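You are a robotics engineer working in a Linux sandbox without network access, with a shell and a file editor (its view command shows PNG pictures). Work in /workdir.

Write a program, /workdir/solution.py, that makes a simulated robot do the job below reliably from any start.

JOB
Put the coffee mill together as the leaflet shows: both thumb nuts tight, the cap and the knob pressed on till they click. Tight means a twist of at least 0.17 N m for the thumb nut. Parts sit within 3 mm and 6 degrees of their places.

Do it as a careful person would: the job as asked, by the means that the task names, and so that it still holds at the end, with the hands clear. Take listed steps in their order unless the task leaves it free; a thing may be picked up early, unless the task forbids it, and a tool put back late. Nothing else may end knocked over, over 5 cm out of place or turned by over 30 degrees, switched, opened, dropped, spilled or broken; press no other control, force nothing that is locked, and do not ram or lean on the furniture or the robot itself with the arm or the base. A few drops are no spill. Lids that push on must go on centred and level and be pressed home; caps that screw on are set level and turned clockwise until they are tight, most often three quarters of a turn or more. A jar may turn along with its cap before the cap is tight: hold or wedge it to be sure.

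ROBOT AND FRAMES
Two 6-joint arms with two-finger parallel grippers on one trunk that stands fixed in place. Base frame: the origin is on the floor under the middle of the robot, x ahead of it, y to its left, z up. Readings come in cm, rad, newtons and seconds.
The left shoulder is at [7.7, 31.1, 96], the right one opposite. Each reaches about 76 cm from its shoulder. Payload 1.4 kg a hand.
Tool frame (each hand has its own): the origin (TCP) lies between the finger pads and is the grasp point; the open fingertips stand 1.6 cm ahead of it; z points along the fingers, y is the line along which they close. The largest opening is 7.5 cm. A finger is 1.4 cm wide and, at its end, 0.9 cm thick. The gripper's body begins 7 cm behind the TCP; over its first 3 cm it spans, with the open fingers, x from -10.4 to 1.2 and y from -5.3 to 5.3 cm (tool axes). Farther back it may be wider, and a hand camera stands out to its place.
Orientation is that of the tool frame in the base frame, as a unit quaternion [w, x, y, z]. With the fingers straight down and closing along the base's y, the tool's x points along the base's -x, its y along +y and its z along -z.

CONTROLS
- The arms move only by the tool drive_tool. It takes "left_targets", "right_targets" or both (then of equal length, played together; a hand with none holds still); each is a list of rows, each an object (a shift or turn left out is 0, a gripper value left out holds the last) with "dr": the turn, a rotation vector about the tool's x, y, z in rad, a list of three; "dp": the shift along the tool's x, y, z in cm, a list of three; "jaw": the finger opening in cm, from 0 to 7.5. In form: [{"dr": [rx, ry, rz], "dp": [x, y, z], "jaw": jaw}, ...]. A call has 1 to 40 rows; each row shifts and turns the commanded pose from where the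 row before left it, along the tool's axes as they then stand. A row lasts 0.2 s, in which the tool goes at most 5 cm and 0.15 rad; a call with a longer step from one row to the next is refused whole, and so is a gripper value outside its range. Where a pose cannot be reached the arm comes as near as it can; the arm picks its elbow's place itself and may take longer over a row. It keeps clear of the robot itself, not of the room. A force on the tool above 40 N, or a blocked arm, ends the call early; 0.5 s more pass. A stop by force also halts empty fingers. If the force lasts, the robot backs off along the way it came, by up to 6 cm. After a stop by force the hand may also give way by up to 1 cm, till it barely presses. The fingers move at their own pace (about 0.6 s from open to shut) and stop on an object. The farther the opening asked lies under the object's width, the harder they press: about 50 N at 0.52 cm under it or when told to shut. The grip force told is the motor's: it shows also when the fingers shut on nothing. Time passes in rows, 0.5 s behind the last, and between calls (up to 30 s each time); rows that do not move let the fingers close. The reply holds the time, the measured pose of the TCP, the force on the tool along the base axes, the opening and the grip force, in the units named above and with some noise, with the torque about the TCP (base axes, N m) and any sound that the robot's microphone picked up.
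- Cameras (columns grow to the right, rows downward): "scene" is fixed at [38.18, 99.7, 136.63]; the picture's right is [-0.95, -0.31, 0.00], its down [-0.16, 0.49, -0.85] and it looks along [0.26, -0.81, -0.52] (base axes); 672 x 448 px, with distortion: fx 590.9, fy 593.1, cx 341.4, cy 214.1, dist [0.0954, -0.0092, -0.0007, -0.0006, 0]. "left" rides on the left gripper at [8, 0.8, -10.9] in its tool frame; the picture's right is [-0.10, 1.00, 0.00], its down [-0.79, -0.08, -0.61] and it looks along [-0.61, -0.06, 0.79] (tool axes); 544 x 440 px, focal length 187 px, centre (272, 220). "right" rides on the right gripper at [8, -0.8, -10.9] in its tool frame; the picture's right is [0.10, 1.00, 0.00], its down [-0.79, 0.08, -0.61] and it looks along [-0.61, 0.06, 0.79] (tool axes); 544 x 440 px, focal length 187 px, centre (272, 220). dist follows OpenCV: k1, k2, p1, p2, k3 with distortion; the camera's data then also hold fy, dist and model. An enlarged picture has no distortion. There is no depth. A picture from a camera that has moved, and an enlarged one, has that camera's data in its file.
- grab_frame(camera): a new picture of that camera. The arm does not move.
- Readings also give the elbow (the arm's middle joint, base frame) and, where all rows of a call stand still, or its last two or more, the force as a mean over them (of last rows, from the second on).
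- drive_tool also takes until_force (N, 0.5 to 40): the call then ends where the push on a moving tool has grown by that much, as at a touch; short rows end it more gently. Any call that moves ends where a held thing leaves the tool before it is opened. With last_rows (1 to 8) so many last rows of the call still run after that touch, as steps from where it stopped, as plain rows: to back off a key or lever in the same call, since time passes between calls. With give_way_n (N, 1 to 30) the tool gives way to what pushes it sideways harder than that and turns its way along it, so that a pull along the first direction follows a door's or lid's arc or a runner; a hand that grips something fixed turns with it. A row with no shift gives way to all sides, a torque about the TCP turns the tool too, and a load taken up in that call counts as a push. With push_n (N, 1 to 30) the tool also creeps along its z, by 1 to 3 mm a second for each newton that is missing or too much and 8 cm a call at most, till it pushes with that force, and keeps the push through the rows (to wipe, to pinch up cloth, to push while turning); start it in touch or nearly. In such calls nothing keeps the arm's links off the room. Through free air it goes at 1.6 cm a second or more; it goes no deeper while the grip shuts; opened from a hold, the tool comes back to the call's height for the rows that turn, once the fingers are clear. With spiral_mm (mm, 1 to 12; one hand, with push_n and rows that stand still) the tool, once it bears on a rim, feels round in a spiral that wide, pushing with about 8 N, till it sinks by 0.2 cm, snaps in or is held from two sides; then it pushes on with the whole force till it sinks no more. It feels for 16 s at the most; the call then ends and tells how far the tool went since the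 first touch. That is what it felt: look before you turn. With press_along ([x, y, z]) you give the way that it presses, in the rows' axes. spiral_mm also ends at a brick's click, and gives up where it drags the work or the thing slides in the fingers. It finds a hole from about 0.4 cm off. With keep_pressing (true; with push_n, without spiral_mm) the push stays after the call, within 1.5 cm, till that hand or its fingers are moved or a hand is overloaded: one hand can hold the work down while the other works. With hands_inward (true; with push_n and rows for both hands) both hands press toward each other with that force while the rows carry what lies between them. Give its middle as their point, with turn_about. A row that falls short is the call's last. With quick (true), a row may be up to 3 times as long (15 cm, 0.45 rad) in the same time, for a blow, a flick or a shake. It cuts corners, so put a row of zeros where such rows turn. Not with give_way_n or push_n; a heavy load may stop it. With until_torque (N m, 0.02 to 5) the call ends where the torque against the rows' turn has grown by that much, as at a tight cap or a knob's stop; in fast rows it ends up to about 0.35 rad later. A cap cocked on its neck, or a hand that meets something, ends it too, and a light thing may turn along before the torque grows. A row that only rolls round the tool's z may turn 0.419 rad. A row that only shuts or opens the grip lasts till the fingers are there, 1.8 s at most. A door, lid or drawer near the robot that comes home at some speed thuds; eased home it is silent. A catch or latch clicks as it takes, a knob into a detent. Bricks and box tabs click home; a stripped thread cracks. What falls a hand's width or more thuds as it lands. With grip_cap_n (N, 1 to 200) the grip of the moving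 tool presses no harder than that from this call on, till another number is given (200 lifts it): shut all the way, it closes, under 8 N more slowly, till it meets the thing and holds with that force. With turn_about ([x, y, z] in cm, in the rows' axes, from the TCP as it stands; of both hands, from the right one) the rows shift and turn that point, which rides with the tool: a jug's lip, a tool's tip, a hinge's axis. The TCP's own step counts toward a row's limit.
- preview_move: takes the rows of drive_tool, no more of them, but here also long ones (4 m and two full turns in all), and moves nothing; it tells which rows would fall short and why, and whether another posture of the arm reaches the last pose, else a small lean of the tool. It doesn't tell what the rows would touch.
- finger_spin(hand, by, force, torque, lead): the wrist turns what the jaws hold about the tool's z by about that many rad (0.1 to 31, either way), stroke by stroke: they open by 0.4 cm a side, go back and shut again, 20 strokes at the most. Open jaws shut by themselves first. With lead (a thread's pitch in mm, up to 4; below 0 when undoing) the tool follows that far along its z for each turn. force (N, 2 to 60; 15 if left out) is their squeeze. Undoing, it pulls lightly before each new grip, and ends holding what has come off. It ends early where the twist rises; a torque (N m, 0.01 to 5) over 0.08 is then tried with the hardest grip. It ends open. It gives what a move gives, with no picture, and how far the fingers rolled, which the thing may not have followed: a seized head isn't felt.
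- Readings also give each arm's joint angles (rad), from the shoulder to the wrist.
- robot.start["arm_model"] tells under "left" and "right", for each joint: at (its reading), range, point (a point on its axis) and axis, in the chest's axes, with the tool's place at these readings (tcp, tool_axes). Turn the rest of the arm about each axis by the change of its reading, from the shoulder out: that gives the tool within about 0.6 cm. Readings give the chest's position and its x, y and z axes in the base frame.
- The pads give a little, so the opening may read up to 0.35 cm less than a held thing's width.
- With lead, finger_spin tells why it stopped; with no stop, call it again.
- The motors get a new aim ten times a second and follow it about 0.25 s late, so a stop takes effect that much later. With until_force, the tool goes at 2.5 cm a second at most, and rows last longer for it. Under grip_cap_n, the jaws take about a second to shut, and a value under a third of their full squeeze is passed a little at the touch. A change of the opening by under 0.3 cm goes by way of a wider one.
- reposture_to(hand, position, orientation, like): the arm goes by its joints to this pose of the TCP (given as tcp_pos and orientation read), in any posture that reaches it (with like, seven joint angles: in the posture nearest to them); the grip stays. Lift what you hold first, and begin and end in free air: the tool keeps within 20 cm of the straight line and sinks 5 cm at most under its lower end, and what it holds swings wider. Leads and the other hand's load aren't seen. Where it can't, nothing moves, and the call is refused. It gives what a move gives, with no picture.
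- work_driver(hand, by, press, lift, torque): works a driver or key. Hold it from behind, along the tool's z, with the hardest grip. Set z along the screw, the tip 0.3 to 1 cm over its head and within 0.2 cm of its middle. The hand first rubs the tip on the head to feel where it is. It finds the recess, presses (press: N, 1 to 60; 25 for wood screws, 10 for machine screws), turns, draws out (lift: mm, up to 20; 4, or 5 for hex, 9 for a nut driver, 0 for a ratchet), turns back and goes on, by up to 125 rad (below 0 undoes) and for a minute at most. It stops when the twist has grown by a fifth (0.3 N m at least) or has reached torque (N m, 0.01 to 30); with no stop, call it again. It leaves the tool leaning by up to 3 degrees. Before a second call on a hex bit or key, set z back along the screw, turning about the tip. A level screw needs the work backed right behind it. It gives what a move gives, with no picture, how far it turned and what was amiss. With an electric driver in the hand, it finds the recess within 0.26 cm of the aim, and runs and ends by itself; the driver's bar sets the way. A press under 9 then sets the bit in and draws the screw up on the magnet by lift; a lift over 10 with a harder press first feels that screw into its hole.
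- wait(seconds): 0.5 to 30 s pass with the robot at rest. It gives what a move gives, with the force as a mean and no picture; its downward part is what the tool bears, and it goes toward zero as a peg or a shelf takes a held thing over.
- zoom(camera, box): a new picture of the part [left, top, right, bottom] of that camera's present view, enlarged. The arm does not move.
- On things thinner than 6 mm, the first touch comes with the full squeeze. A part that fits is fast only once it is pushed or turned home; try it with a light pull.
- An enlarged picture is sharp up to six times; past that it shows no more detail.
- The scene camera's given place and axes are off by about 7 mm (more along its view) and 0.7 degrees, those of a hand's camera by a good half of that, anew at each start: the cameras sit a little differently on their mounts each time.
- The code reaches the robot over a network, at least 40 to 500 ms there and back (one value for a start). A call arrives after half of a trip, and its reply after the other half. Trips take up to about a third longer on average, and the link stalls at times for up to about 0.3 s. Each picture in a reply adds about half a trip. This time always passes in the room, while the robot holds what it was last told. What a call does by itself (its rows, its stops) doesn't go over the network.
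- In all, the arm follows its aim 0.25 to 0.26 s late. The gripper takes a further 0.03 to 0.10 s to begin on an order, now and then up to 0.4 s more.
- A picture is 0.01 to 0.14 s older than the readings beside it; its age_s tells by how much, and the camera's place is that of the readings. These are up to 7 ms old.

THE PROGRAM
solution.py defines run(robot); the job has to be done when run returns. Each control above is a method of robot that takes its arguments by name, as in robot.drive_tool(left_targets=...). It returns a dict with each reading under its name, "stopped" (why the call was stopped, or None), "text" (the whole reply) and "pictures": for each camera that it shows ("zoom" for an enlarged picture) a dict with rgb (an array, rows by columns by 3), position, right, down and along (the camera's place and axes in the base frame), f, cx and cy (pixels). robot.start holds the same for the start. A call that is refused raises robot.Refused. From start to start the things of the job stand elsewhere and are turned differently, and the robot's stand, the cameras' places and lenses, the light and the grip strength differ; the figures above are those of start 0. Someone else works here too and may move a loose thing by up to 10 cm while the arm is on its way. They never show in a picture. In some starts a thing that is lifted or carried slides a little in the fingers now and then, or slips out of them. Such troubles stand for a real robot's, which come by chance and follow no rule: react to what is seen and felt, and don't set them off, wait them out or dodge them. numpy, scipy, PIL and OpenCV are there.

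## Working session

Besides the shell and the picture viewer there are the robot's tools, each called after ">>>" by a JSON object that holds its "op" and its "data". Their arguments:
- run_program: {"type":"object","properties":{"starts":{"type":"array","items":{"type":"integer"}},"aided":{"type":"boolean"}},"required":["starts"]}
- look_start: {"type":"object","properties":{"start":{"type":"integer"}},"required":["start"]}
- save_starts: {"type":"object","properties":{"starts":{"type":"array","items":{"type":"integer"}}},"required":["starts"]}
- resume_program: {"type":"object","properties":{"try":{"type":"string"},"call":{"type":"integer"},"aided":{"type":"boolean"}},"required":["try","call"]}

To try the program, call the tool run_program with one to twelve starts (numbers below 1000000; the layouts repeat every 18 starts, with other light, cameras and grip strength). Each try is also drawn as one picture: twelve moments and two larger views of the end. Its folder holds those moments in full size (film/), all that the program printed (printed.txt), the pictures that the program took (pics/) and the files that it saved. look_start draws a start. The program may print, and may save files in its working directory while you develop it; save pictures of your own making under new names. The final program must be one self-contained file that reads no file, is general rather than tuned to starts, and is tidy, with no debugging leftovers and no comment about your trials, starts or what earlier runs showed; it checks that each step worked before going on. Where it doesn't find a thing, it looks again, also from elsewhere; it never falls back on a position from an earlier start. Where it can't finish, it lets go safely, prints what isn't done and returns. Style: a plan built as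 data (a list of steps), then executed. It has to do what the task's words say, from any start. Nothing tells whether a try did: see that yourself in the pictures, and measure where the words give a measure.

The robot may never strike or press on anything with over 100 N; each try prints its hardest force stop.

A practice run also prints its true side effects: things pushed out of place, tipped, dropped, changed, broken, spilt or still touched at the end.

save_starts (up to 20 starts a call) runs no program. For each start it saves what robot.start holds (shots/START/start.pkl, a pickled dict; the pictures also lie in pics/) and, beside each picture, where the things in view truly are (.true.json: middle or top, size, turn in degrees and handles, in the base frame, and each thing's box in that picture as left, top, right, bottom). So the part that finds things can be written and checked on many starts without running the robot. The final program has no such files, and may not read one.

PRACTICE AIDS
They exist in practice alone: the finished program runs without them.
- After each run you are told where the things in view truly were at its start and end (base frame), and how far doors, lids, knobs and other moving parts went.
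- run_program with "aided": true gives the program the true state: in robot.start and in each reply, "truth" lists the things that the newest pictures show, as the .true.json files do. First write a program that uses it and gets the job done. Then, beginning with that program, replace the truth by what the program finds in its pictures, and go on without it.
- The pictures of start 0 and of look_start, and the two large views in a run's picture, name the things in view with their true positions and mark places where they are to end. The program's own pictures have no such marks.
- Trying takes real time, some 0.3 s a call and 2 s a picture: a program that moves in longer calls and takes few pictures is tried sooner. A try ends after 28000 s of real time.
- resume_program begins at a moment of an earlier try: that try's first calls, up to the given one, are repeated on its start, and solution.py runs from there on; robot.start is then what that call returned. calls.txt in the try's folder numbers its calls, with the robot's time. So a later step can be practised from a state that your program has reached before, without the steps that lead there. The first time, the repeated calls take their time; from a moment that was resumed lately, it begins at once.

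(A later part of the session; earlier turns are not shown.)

```bash
cd /workdir && ls && wc -l src/* && cat build.py
```

```text
G1.pkl
P1.pkl
Q1.pkl
__pycache__
build.py
cal0.pkl
cal1.pkl
cal12.pkl
cal15.pkl
cal2.pkl
cal4.pkl
cal6.pkl
cal9.pkl
dev0.py
devhook.py
devlib.py
devmore.py
dry.py
ed.py
exp
fr_012_start3.pkl
fr_013_start3.pkl
fr_014_start14.pkl
fr_014_start3.pkl
ideal.py
kin.py
lg.sh
m1.py
m10.py
m11.py
m12.py
m13.py
m2.py
m3.py
m4.py
m5.py
m6.py
m7.py
m8.py
m9.py
mont.py
pics
plot.py
rep.py
rp.py
runs
shapes0.py
shapes1.py
shapes2.py
shots
solution.py
src
src_ctx3
src_ctx5
src_ctx6
st.py
start0
survey.pkl
t1.py
t10.py
t2.py
t3.py
t4.py
t5.py
t6.py
t7.py
t8.py
t9.py
truth0.pkl
v
  210 src/a_geom.py
  251 src/b_fit.py
  146 src/c_parts.py
  354 src/d_arm.py
   56 src/e_search.py
  162 src/f_bench.py
  203 src/g_room.py
   58 src/h_scout.py
  135 src/i_hands.py
  206 src/j_fit.py
  189 src/k_steps.py
   53 src/z_run.py
 2023 total
import glob,sys
src=''.join(open(f).read() for f in sorted(glob.glob('/workdir/src/*.py')))
if len(sys.argv)>1:
    src+='\n\nDEV_ARGS=%r\n'%(sys.argv[2:],)+open('/workdir/devhook.py').read()
open('/workdir/solution.py','w').write(src)
```

```bash
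cd /workdir && cat src/a_geom.py src/b_fit.py src/c_parts.py
```

```text
import contextlib
import functools
import heapq
import itertools
import math
import re
from dataclasses import dataclass

import cv2
import numpy as np
from scipy.spatial.transform import Rotation

cv2.setNumThreads(1)


# ---------------------------------------------------------------- poses (cm, rad, 4 x 4 matrices)

UP = np.array([0.0, 0.0, 1.0])
DEG = math.pi / 180


def norm(v):
    return float(np.linalg.norm(v))


def unit(v):
    return np.asarray(v, float) / norm(v)


def wrap(angle, period=2 * math.pi):
    return (angle + period / 2) % period - period / 2


def rot(vector):
    return cv2.Rodrigues(np.asarray(vector, float))[0]


def rotvec(matrix):
    return Rotation.from_matrix(matrix).as_rotvec()


def pose(position=(0, 0, 0), turn=None):
    """A pose from a position and either a rotation matrix or an angle about the vertical."""
    T = np.eye(4)
    T[:3, 3] = position
    if turn is not None:
        T[:3, :3] = turn if np.ndim(turn) else rot(UP * turn)
    return T


def inv(T):
    return pose(-T[:3, :3].T @ T[:3, 3], T[:3, :3].T)


def apply(T, points):
    return np.asarray(points, float) @ T[:3, :3].T + T[:3, 3]


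def from_twist(x):
    return pose(x[:3], rot(x[3:]))


def to_twist(T):
    return np.r_[T[:3, 3], rotvec(T[:3, :3])]


def shifted(T, shift):
    return pose(T[:3, 3] + shift, T[:3, :3])


def turned(T, vector, about):
    """T turned by a rotation vector (base axes) about a point."""
    R = rot(vector)
    return pose(R @ (T[:3, 3] - about) + about, R @ T[:3, :3])


def yaw_of(T):
    return math.atan2(T[1, 0] - T[0, 1], T[0, 0] + T[1, 1])


def lean_of(T):
    return math.acos(np.clip(T[2, 2], -1, 1))


def tool_pose(position, heading, tilt):
    """Fingers leaning forward by tilt toward the heading, closing along a level line."""
    return pose(position, rot(UP * heading) @ rot([0, -tilt, 0]) @ np.diag([-1.0, 1.0, -1.0]))


def finger_pose(point, position, heading, tilt):
    """The tool pose that has a point of the tool at a position."""
    T = tool_pose((0, 0, 0), heading, tilt)
    return shifted(T, position - apply(T, point))


def heading_of(tool):
    return math.atan2(-tool[0, 1], tool[1, 1])


# ---------------------------------------------------------------- shapes

def loft(rings):
    """A closed solid through rings of points, from the bottom ring out, up and in to the top ring."""
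    rings = np.asarray(rings, float)
    m, n = rings.shape[:2]
    points = np.vstack([rings.reshape(-1, 3), rings[0].mean(0), rings[-1].mean(0)])
    i = np.arange(n)
    j = (i + 1) % n
    faces = [np.c_[j, i, np.full(n, m * n)], np.c_[i + (m - 1) * n, j + (m - 1) * n, np.full(n, m * n + 1)]]
    for k in range(0, (m - 1) * n, n):
        faces += [np.c_[i + k, j + k, j + k + n], np.c_[i + k, j + k + n, i + k + n]]
    return points, np.vstack(faces)


def circle(radius, z, n=40):
    a = np.arange(n) * 2 * math.pi / n
    return np.c_[radius * np.cos(a), radius * np.sin(a), np.full(n, z)]


def rectangle(half_x, half_y, z, corner=0.0):
    if not corner:
        return np.array([[half_x, half_y, z], [-half_x, half_y, z], [-half_x, -half_y, z], [half_x, -half_y, z]])
    a = (np.arange(4)[:, None] + np.linspace(0, 1, 5)).ravel() * math.pi / 2
    return np.repeat(rectangle(half_x - corner, half_y - corner, z), 5, 0) + corner * np.c_[np.cos(a), np.sin(a), 0 * a]


def lathe(*profile, n=40):
    return loft([circle(r, z, n) for r, z in profile])


def block(half_x, half_y, low, high, corner=0.0, fillet=0.0):
    if not fillet:
        return loft([rectangle(half_x, half_y, z, corner) for z in (low, high)])
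    arc = [(fillet * (1 - math.sin(a)), fillet * (1 - math.cos(a))) for a in np.linspace(0, math.pi / 2, 4)]
    levels = [(inset, low + rise) for inset, rise in arc] + [(inset, high - rise) for inset, rise in arc[::-1]]
    return loft([rectangle(half_x - d, half_y - d, z, max(corner - d, 0.01)) for d, z in levels])


def placed(solid, position, turn=None):
    return apply(pose(position, turn), solid[0]), solid[1]


def bounds(points):
    middle, half = (points.max(0) + points.min(0)) / 2, np.ptp(points, axis=0) / 2
    return middle, half, np.hypot(*(points - middle)[:, :2].T).max() < 1.02 * half[:2].min()


class Shape:
    """Solids, plus closed lines drawn on them, that can tell which edges a camera sees."""

    def __init__(self, solids, lines=(), crease=40 * DEG):
        starts = np.cumsum([0] + [len(points) for points, _ in solids] + [len(line) for line in lines])
        self.points = np.vstack([points for points, _ in solids] + list(lines))
        self.faces = np.vstack([faces + start for (_, faces), start in zip(solids, starts)])
        a, b, c = self.points[self.faces].transpose(1, 0, 2)
        normals = np.cross(b - a, c - a)
        self.areas = np.linalg.norm(normals, axis=1) + 1e-12
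        self.normals = normals / self.areas[:, None]
        self.levels = (self.normals * a).sum(1)
        edges = np.sort(self.faces[:, [0, 1, 1, 2, 2, 0]].reshape(-1, 2), axis=1)
        order = np.lexsort(edges.T)
        self.edges = edges[order[::2]]
        self.sides = order.reshape(-1, 2) // 3
        self.sharp = (self.normals[self.sides[:, 0]] * self.normals[self.sides[:, 1]]).sum(1) < math.cos(crease)
        loops = [start + np.arange(len(line)) for line, start in zip(lines, starts[len(solids):])]
        self.lines = np.vstack([np.zeros((0, 2), int)] + [np.c_[loop, np.roll(loop, 1)] for loop in loops])
        self.low, self.high = self.points.min(0), self.points.max(0)
        self.middle = (self.low + self.high) / 2
        self.reach = float(np.linalg.norm(self.points - self.middle, axis=1).max())
        self.bounds = [bounds(points) for points, _ in solids]

    def distance(self, points):
        """How far each point lies outside the boxes and upright cylinders round the solids."""
        nearest = np.full(len(points), np.inf)
        for middle, half, is_round in self.bounds:
            gaps = np.abs(points - middle) - half
            if is_round:
                gaps[:, :2] = np.c_[np.hypot(*(points - middle)[:, :2].T) - half[0], np.full(len(points), -9.0)]
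            nearest = np.minimum(nearest, np.linalg.norm(np.maximum(gaps, 0), axis=1) + np.minimum(gaps.max(1), 0))
        return nearest

    def skin(self, spacing):
        """Points on the surface, about a spacing apart."""
        rng = np.random.default_rng(0)
        count = int(2 * self.areas.sum() / spacing ** 2)
        faces = self.faces[rng.choice(len(self.faces), count, p=self.areas / self.areas.sum())]
        points = np.vstack([self.points, (self.points[faces] * rng.dirichlet(np.ones(3), count)[..., None]).sum(1)])
        return points[np.unique(np.round(points / spacing), axis=0, return_index=True)[1]]

    def edges_from(self, eye):
        front = (self.normals @ eye > self.levels)[self.sides]
        return np.vstack([self.edges[(front[:, 0] != front[:, 1]) | (self.sharp & front[:, 0])], self.lines])

    def hides(self, eye, points, slack=0.08):
        """Which of the points lie behind this shape, seen from the eye."""
        rays = points - eye
        lengths = np.linalg.norm(rays, axis=1)
        rays = rays / lengths[:, None]
        along = rays @ (self.middle - eye)
        near = np.flatnonzero(norm(self.middle - eye) ** 2 - along ** 2 < self.reach ** 2)
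        hidden = np.zeros(len(points), bool)
        front = self.normals @ eye > self.levels
        if len(near) and front.any():
            a, b, c = (self.points[self.faces[front]] - eye).transpose(1, 0, 2)
            d = rays[near]
            ray, face = np.nonzero((d @ np.cross(a, b).T <= 0) & (d @ np.cross(b, c).T <= 0) & (d @ np.cross(c, a).T <= 0))
            normals = self.normals[front][face]
            depth = (normals * a[face]).sum(1) / np.minimum((normals * d[ray]).sum(1), -1e-9)
            hidden[near[ray[(depth > 0) & (depth < lengths[near[ray]] - slack)]]] = True
        return hidden


# ---------------------------------------------------------------- fitting shapes to pictures

def spread(shift, turn):
    """Information matrix for standard deviations of shift (cm) and turn (degrees) along a body's own axes."""
    return np.diag(np.r_[np.broadcast_to(shift, 3), np.broadcast_to(turn, 3) * DEG] ** -2.0)


class Body:
    """A pose in its parent's frame, or in the base frame, with an optional shape."""

    def __init__(self, name, shape=None, T=None, parent=None):
        self.name, self.shape, self.parent = name, shape, parent
        self.T = np.eye(4) if T is None else T

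    def chain(self):
        return [self] + (self.parent.chain() if self.parent else [])

    @property
    def world(self):
        return self.parent.world @ self.T if self.parent else self.T

    @property
    def place(self):
        return self.world[:3, 3]

    def attach(self, parent):
        T = self.world
        self.parent, self.T = parent, inv(parent.world) @ T if parent else T


class Picture:
    """An undistorted picture taken by a camera body, with its colour gradients."""

    def __init__(self, data, camera):
        self.camera, self.rgb, self.f = camera, data["rgb"], float(data["f"])
        self.centre = np.array([data["cx"] - 0.5, data["cy"] - 0.5])
        self.size = np.array(self.rgb.shape[1::-1])
        self.smooth = cv2.GaussianBlur(self.rgb.astype(np.float32), (0, 0), 0.8)
        self.gx = cv2.Sobel(self.smooth, -1, 1, 0, scale=1 / 8)
        self.gy = cv2.Sobel(self.smooth, -1, 0, 1, scale=1 / 8)
        self.grain = float(np.quantile(np.linalg.norm(self.gx[::3, ::3], axis=2), 0.3))
        self.maps = {}

    def pixels(self, local):
        return self.centre + self.f * local[..., :2] / np.maximum(local[..., 2:], 0.5)

    def project(self, points):
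        return self.pixels(apply(inv(self.camera.world), points))

    def inside(self, uv, margin=3):
        return ((uv > margin) & (uv < self.size - 1 - margin)).all(-1)

    @staticmethod
    def read(image, uv):
        return cv2.remap(image, uv.astype(np.float32), None, cv2.INTER_LINEAR, borderMode=cv2.BORDER_REPLICATE)

    def strength(self, rise, brightness):
        ratio = np.maximum(rise, 0) / (1.2 * self.grain + 0.25 + 0.008 * brightness)
        return ratio ** 2 / (ratio ** 2 + 2)

    def crossings(self, uv, normals, width):
        """The sharp edges along short lines through the points: their offsets and strengths."""
        steps = np.arange(-width - 3, width + 4)
        line = uv[:, None] + steps[:, None] * normals[:, None]
        side = 1.5 * normals[:, None, ::-1] * [1, -1]
        gx, gy = (sum(self.read(g, line + k * side) for k in (-1, 0, 1)) / 3 for g in (self.gx, self.gy))
        nx, ny = normals.T[:, :, None, None].astype(np.float32)
        across = np.linalg.norm(gx * nx + gy * ny, axis=2)
        along = np.linalg.norm(gy * nx - gx * ny, axis=2)[:, 3:-3]
        mid, before, after = across[:, 3:-3], across[:, 2:-4], across[:, 4:-2]
        rise = mid - np.minimum(across[:, :-6], across[:, 6:]) - 1.2 * along
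        weight = self.strength(rise, self.read(self.smooth, line[:, 3:-3]).mean(2)) * ((mid >= before) & (mid > after))
        weight *= self.inside(line[:, 3:-3], 1) * (0.4 + 0.6 * mid / (mid.max(1, keepdims=True) + 1e-6))
        offset = steps[3:-3] + np.clip(0.5 * (before - after) / np.minimum(before - 2 * mid + after, -1e-6), -0.5, 0.5)
        best = np.argsort(-weight, axis=1)[:, :5]
        return np.take_along_axis(offset, best, 1), np.take_along_axis(weight, best, 1)

    def edge_maps(self, slack):
        """For eight directions, how strong an edge lies within slack pixels of each pixel."""
        if not self.maps:
            xx, xy, yy = (self.gx ** 2).sum(2), (self.gx * self.gy).sum(2), (self.gy ** 2).sum(2)
            size = np.sqrt(xx + yy)
            rise = size - cv2.morphologyEx(size, cv2.MORPH_OPEN, np.ones((7, 7), np.uint8))
            strong = self.strength(0.7 * rise, self.smooth.mean(2))
            angle = np.arctan2(2 * xy, xx - yy)
            self.maps[0] = [(255 * strong * np.clip(4 * np.cos(angle - k * math.pi / 4) - 2.6, 0, 1)).astype(np.uint8)
                            for k in range(8)]
        if slack not in self.maps:
            disc = cv2.getStructuringElement(cv2.MORPH_ELLIPSE, (2 * slack + 1,) * 2)
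            self.maps[slack] = [cv2.blur(cv2.dilate(layer, disc), (slack | 1,) * 2) for layer in self.maps[0]]
        return np.asarray(self.maps[slack])

    def near_edge(self, uv, radius):
        """Which of the pixels have a clear edge within the radius."""
        distance = cv2.distanceTransform((self.edge_maps(1).max(0) < 150).astype(np.uint8), cv2.DIST_L2, 3)
        return distance[tuple(np.clip(uv, 0, self.size - 1).astype(int).T[::-1])] < radius


class Outline:
    """Points spread evenly over those edges of a body that a picture should show."""

    def __init__(self, picture, body, others=(), count=250):
        self.picture, self.body = picture, body
        shape, eye = body.shape, picture.camera.place
        view = inv(picture.camera.world) @ body.world
        ends = shape.points[shape.edges_from(inv(view)[:3, 3])]
        depths = apply(view, ends)[..., 2:]
        ends = ends + (ends[:, ::-1] - ends) * np.clip((4 - depths) / (np.abs(depths[:, ::-1] - depths) + 1e-9), 0, 1)
        uv = picture.pixels(apply(view, ends))
        lengths = np.linalg.norm(uv[:, 1] - uv[:, 0], axis=1) * (depths > 4).any(1)[:, 0]
        lengths *= ((uv.max(1) > 0) & (uv.min(1) < picture.size)).all(1)
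        total = np.cumsum(lengths) + 1e-9
        marks = np.arange(0.5, total[-1], max(2.5, total[-1] / (4 * count)))
        which = np.searchsorted(total, marks)
        a, b = ends[which, 0], ends[which, 1]
        points = a + ((total[which] - marks) / lengths[which])[:, None] * (b - a)
        keep = np.flatnonzero(picture.inside(picture.pixels(apply(view, points))))
        for other in [body] + [o for o in others if o is not body]:
            if len(keep):
                back = inv(other.world)
                keep = keep[~other.shape.hides(apply(back, eye), apply(back @ body.world, points[keep]))]
        if len(keep) > count:
            keep = keep[np.linspace(0, len(keep) - 1, count).astype(int)]
        self.points = points[keep]
        self.tangents = ((b - a) / np.linalg.norm(b - a, axis=1, keepdims=True))[keep]

    def __len__(self):
        return len(self.points)

    def project(self):
        view = inv(self.picture.camera.world) @ self.body.world
        local = apply(view, self.points)
        uv = self.picture.pixels(local)
        run = self.picture.pixels(local + 0.01 * self.tangents @ view[:3, :3].T) - uv
        return local, uv, run[:, ::-1] * [1, -1] / (np.linalg.norm(run, axis=1, keepdims=True) + 1e-12)

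    def search(self, width):
        local, self.uv, self.normals = self.project()
        self.scale = self.picture.f / max(float(np.median(local[:, 2])), 2.0)
        self.width = int(np.clip(width * self.scale, 3, 40))
        self.offsets, self.weights = self.picture.crossings(self.uv, self.normals, self.width)

    def misfit(self, sigma):
        """Per point, the softly chosen distance to an edge in pixels and the trust in it."""
        self.local, uv, _ = self.project()
        gaps = self.offsets - ((uv - self.uv) * self.normals).sum(1, keepdims=True)
        likely = self.weights * np.exp(-0.5 * (gaps / sigma) ** 2)
        total = likely.sum(1)
        return (likely * gaps).sum(1) / (total + 1e-9), total / (total + 0.15)

    def pull(self):
        """How each point's pixel distance changes with its position in the base frame."""
        depth = np.maximum(self.local[:, 2:], 0.5)
        back = -(self.normals * self.local[:, :2]).sum(1, keepdims=True) / depth
        return self.picture.f / depth * np.c_[self.normals, back] @ self.picture.camera.world[:3, :3].T

    def jacobian(self, free):
        pull, points = self.pull(), apply(self.body.world, self.points)
        J = np.zeros((len(self), 6 * len(free)))
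        for k, body in enumerate(free):
            sign = (body in self.body.chain()) - (body in self.picture.camera.chain())
            if sign:
                T = body.world
                J[:, 6 * k:6 * k + 6] = sign * np.c_[pull @ T[:3, :3], np.cross(points - T[:3, 3], pull) @ T[:3, :3]]
        return J

    def scores(self, shifts, slack):
        """Edge support for the body under each shift (base frame), with slack in cm."""
        local, _, normals = self.project()
        picture = self.picture
        maps = picture.edge_maps(int(np.clip(round(slack * picture.f / np.median(local[:, 2])), 1, 12)))
        layer = np.round(np.arctan2(normals[:, 1], normals[:, 0]) * 8 / math.pi).astype(int) % 8
        moves = (shifts @ picture.camera.world[:3, :3]).astype(np.float32)
        uv = picture.pixels(local.astype(np.float32) + moves[:, None])
        u, v = np.clip(uv + 0.5, 0, picture.size - 1).astype(int).transpose(2, 0, 1)
        return (maps[layer, v, u] * picture.inside(uv, 1)).mean(1) / 255


class Fit:
    """Moves the free bodies until the edges of the seen ones match the pictures.

    views: (picture, body) pairs; priors: body -> (expected pose, information matrix);
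    width: how far the edges may be off at first, in cm.
    """

    def __init__(self, views, priors, others=(), width=0.3):
        self.free = list(priors)
        self.covariance = np.linalg.inv(self.prior(priors)[0])
        for band in [w for w in (width, width / 3) if w > 0.1] + [0.06]:
            self.outlines = [o for o in (Outline(picture, body, others) for picture, body in views) if len(o) > 5]
            for outline in self.outlines:
                outline.search(band)
            for share in (0.5, 0.5, 0.35, 0.25, 0.18, 0.12):
                self.step(priors, share)
        self.support = {}
        for outline in self.outlines:
            trust = outline.misfit(self.noise(outline) + 0.3)[1]
            self.support.setdefault(outline.body, []).append(trust)

    @staticmethod
    def noise(outline):
        return math.hypot(0.5, 0.012 * outline.scale)

    def prior(self, priors):
        H, g = np.zeros((6 * len(self.free),) * 2), np.zeros(6 * len(self.free))
        for k, body in enumerate(self.free):
            expected, information = priors[body]
            part = slice(6 * k, 6 * k + 6)
            H[part, part], g[part] = information, information @ to_twist(inv(body.T) @ expected)
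        return H, g

    def step(self, priors, share):
        H, g = self.prior(priors)
        for outline in self.outlines:
            sigma = max(share * outline.width, self.noise(outline))
            gaps, trust = outline.misfit(sigma)
            J = outline.jacobian(self.free)
            weights = trust / sigma ** 2 * min(0.5, 40 / len(outline))
            H += J.T @ (J * weights[:, None])
            g += J.T @ (gaps * weights)
        self.covariance = np.linalg.inv(H)
        for body, change in zip(self.free, (self.covariance @ g).reshape(-1, 6)):
            body.T = body.T @ from_twist(change)

    def match(self, *bodies):
        """The share of the bodies' visible edges that were found, from 0 to about 0.85."""
        trust = np.concatenate([[]] + [trust for body in bodies for trust in self.support.get(body, [])])
        return float(trust.mean()) if len(trust) > 15 else 0.0

    def information(self, body):
        k = 6 * self.free.index(body)
        return np.linalg.inv(self.covariance[k:k + 6, k:k + 6])


def best_of(body, starts, attempt, riders=()):
    """Tries a fit from each first pose of a body, and leaves it and the riders as the best one has them.

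    attempt gives a score and a fit; so does this.
    """
    bodies, results = [body, *riders], []
    first = [rider.T for rider in riders]
    for start in starts:
        for each, T in zip(bodies, [start] + first):
            each.T = T
        results.append((*attempt(), [each.T for each in bodies]))
    score, fit, poses = max(results, key=lambda result: result[0], default=(0.0, None, [body.T] + first))
    for each, T in zip(bodies, poses):
        each.T = T
    return score, fit


# ---------------------------------------------------------------- what the things look like

TABLE = 74.0
TRAY_FLOOR = 0.5
MILL_TOP = 9.45
POCKET_FLOOR = 7.9
STUD_X, STUD_TOP = 6.0, 11.22
SPINDLE_COLLAR, SPINDLE_SHOULDER, SPINDLE_LENGTH = 1.7, 12.85, 13.8
CRANK_PIN_X, CRANK_BAR, CRANK_PIN_TOP = 7.15, 0.95, 2.75


def pin(radius, low, high):
    return lathe((radius, low), (radius, high - 0.11), (radius - 0.11, high), n=16)


def front_line(half_x, low, high, y):
    return np.array([[half_x, y, low], [-half_x, y, low], [-half_x, y, high], [half_x, y, high]])


def round_shape(profile, hole=None, crease=40):
    return Shape([lathe(*profile, n=32)], [circle(hole, profile[-1][1], 32)] if hole else [], crease * DEG)


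def mill_shape():
    levels = ((7.5, 5.5, 1.0), (7.5, 5.5, MILL_TOP), (2.26, 2.26, MILL_TOP), (2.26, 2.26, POCKET_FLOOR))
    studs = [placed(pin(0.25, MILL_TOP, STUD_TOP), (x, 0, 0)) for x in (STUD_X, -STUD_X)]
    return Shape([block(8.5, 6.5, 0, 1.0, 1.2, 0.13), loft([rectangle(*level) for level in levels])] + studs,
                 [front_line(3.01, 1.3, 5.1, -5.5), front_line(3.53, 6.49, 8.53, -5.52), circle(0.46, POCKET_FLOOR, 20)])


def drawer_shape():
    levels = ((2.87, 4.3, 0.02, 0.3), (2.87, 4.3, 3.55, 0.3), (2.51, 3.94, 3.55, 0.05), (2.51, 3.94, 0.4, 0.05))
    knob = lathe((0.7, -2.67), (0.9, -2.47), (0.9, -1.75), (0.49, -1.46), (0.49, -0.76), n=20)
    return Shape([placed(loft([rectangle(*level) for level in levels]), (0, 4.3, 0)),
                  placed(block(3.49, 0.38, 0, 4.3, 0.15, 0.14), (0, -0.38, 0)),
                  placed(knob, (0, 0, 2.16), rot([-math.pi / 2, 0, 0]))])


def spindle_shape():
    shaft = loft([rectangle(0.4, 0.4, 2.12), rectangle(0.4, 0.4, SPINDLE_SHOULDER - 0.11), rectangle(0.3, 0.3, SPINDLE_SHOULDER)])
    return Shape([shaft, pin(0.3, SPINDLE_SHOULDER, SPINDLE_LENGTH), lathe((0.8, SPINDLE_COLLAR), (0.8, 2.12), n=24),
                  lathe((0.3, 0), (0.41, 0.11), (0.41, SPINDLE_COLLAR), n=16)])


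def cone_shape():
    profile = ((1.365, 0), (1.365, 0.1), (0.89, 2.47), (0.89, 3.47), (0.78, 3.58))
    return Shape([lathe(*profile, n=32)], [rectangle(0.425, 0.425, 3.58)], 50 * DEG)


def ring_shape():
    return Shape([block(2.2, 2.2, 0, 1.52, 0.16, 0.15),
                  lathe((2.15, 1.52), (2.15, 2.82), (2.0, 2.97), (1.59, 2.97), (1.59, 0.01), n=32)])


def hopper_shape():
    cup = lathe((2.62, 0), (2.62, 1.65), (2.95, 3.3), (2.95, 5.49), (2.68, 5.49), (2.35, 0.5), n=32)
    return Shape([block(7.3, 1.1, 0, 0.34), cup], [circle(0.36, 0.34, 16) + [x, 0, 0] for x in (STUD_X, -STUD_X)])


def crank_shape():
    hub = lathe((1.0, 0), (1.08, 0.08), (1.08, 1.22), (1.0, 1.3), n=24)
    return Shape([hub, placed(block(3.63, 0.635, 0.35, CRANK_BAR, 0.3), (4.33, 0, 0)),
                  placed(pin(0.345, CRANK_BAR, CRANK_PIN_TOP), (CRANK_PIN_X, 0, 0))], [rectangle(0.42, 0.42, 1.3)], 60 * DEG)


def hand_shape(jaw):
    """Both fingers in the tool frame, at an opening."""
    levels = ((-6.6, 0.57, -7.9, 0.58, 2.68, 1.5), (-5.4, 0.57, -7.04, 0.58, 2.53, 1.5),
              (-1.06, 0.545, -3.01, 0.07, 0.74, 0.74), (1.6, 0.52, -0.65, 0.0, 0.285, 0.285))
    finger = np.array([[[near, inner, z], [near, outer, z], [far, far_outer, z], [far, inner, z]]
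                       for z, near, far, inner, outer, far_outer in levels]) + [0, jaw / 2, 0]
    return Shape([loft(finger), loft((finger * [1, -1, 1])[:, ::-1])], crease=130 * DEG)


MILL = mill_shape()
TRAY = Shape([block(12.97, 16.02, 0, 0.93, 1.36, 0.11)])
TRAY_WALLS = Shape([block(13, 16, 0, TRAY_FLOOR)] + [placed(block(0.4, 16, 0, 0.93), (x, 0, 0)) for x in (12.6, -12.6)]
                   + [placed(block(13, 0.4, 0, 0.93), (0, y, 0)) for y in (15.6, -15.6)])
SPINDLE_STAND = Shape([lathe((0.9, 0), (0.9, SPINDLE_COLLAR), n=24)])
CRANK_RESTS = Shape([placed(block(0.5, 1.6, -1.0, high), (x, 0, 0)) for x, high in ((0, 0), (6.5, 0.35))])
PALM = Shape([placed(block(4.9, 7.0, -10.0, -5.7), (-3.6, 0, 0)), placed(block(3.2, 3.2, -26.0, -10.0), (-4.4, 0, 0))])
HAND_BULK = Shape([placed(block(5.8, 5.4, -10.0, -6.3), (-4.6, 0, 0)), placed(block(3.6, 3.6, -27.0, -10.0), (-4.4, 0, 0)),
                   placed(block(4.2, 2.2, -14.0, -9.7), (5.4, 0, 0))])
ROBOT_BODY = Shape([block(17.0, 60, 0, 86)] + [placed(lathe((8, 86), (8, 99), n=16), (6, y, 0)) for y in (30, -30)])
FINGER_CORNER = np.array([0.4, 0.0, 1.6])       # the lowest point of a finger that leans forward
FINGER_NOSE = np.array([-0.65, 0.0, 1.6])       # and its foremost one


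@dataclass(eq=False)
class Kind:
    """A sort of part. Its frame has the origin at its foot, on the axis along which it is fitted."""

    name: str
    shape: Shape
    period: int         # degrees of turn after which it looks the same; 0 if round
    colour: tuple       # log of red over green and of blue over green, in white light
    grip: tuple         # where the fingers' lowest corners go
    width: float        # between the pads
    weight: float       # N
    headings: tuple = (0,)      # degrees, from which the hand may take it
    tilts: tuple = (20, 25, 30, 35, 40, 45, 50)
    count: int = 1

    def skin(self):
        return self.shape.skin(0.45)

    def hold(self, heading, tilt):
        """The tool's pose, in the part's frame, that grips it from a heading and at a tilt in degrees."""
        return finger_pose(FINGER_CORNER, self.grip - rot(UP * heading * DEG) @ [0.15, 0, 0], heading * DEG, tilt * DEG)

    def twins(self, T):
        """The poses that look the same as T."""
        return [T @ pose(turn=angle * DEG) for angle in range(0, 360, self.period or 15)]

    def swung(self, T):
        """T and, for the crank, whose far end moves much with a small turn, the poses turned a little from it."""
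        return [T @ pose(turn=angle * DEG) for angle in ((0, 4, -4, 9, -9) if self.name == "crank" else (0,))]

    def colour_gap(self, hue):
        """The distance of a hue from the kind's, which may look paler or deeper by the light."""
        colour = np.array(self.colour, float)
        depth = np.clip(hue @ colour / (colour @ colour + 1e-9), 0.65, 1.6)
        return np.linalg.norm(hue - np.multiply.outer(depth, colour), axis=-1)


KINDS = {kind.name: kind for kind in (
    Kind("grounds cup", drawer_shape(), 360, (0.35, -0.72), (0, 2.55, 2.65), 5.74, 0.7, (90,), (45,)),
    Kind("hopper", hopper_shape(), 180, (0.6, -0.6), (0, 0, 3.3), 5.9, 2.0, range(0, 180, 15), range(25, 61, 5)),
    Kind("crank", crank_shape(), 360, (0.06, -0.12), (0, 0, 0.2), 2.15, 0.7, (-22, -11, 0, 11, 22, 169, 180, 191)),
    Kind("spindle", spindle_shape(), 90, (0.05, -0.1), (0, 0, 6.5), 0.8, 0.65),
    Kind("ring burr", ring_shape(), 90, (0, -0.04), (0, 0, 1.9), 4.3, 1.9, range(0, 90, 15)),
    Kind("hopper cover", round_shape(((2.6, 0), (2.6, 0.58), (3.0, 0.58), (3.0, 0.88), (1.2, 1.0), (1.2, 2.08)), 0.6),
         0, (0.07, -0.12), (0, 0, 1.2), 2.4, 0.5),
    Kind("cone burr", cone_shape(), 90, (0.1, -0.2), (0, 0, 2.45), 1.78, 0.55, range(0, 90, 15)),
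    Kind("setting ring", round_shape(((1.7, 0), (1.7, 1.05), (1.55, 1.2)), 0.6, 50), 0, (-0.53, -0.92), (0, 0, 0.25), 3.4, 0.2),
    Kind("crank knob", round_shape(((1.0, 0), (1.0, 0.8), (1.4, 1.6), (1.4, 2.8), (1.155, 3.3), (0.6, 3.55)), crease=70),
         0, (1.0, -0.15), (0, 0, 1.45), 2.8, 0.15),
    Kind("thumb nut", round_shape(((0.85, 0), (0.85, 0.56), (1.175, 0.56), (1.175, 1.59)), 0.32),
         0, (0.14, -0.7), (0, 0, 0.5), 2.35, 0.35, count=2),
    Kind("coil spring", round_shape(((0.72, 0), (0.82, 0.1), (0.82, 2.2), (0.74, 2.3)), 0.65, 60),
         0, (0.07, -0.1), (0, 0, 0.5), 1.65, 0.0),
    Kind("spindle cap", round_shape(((0.9, 0), (0.9, 1.19), (0.7, 1.56))), 0, (0.15, -0.75), (0, 0, 0.3), 1.8, 0.2),
)}
```

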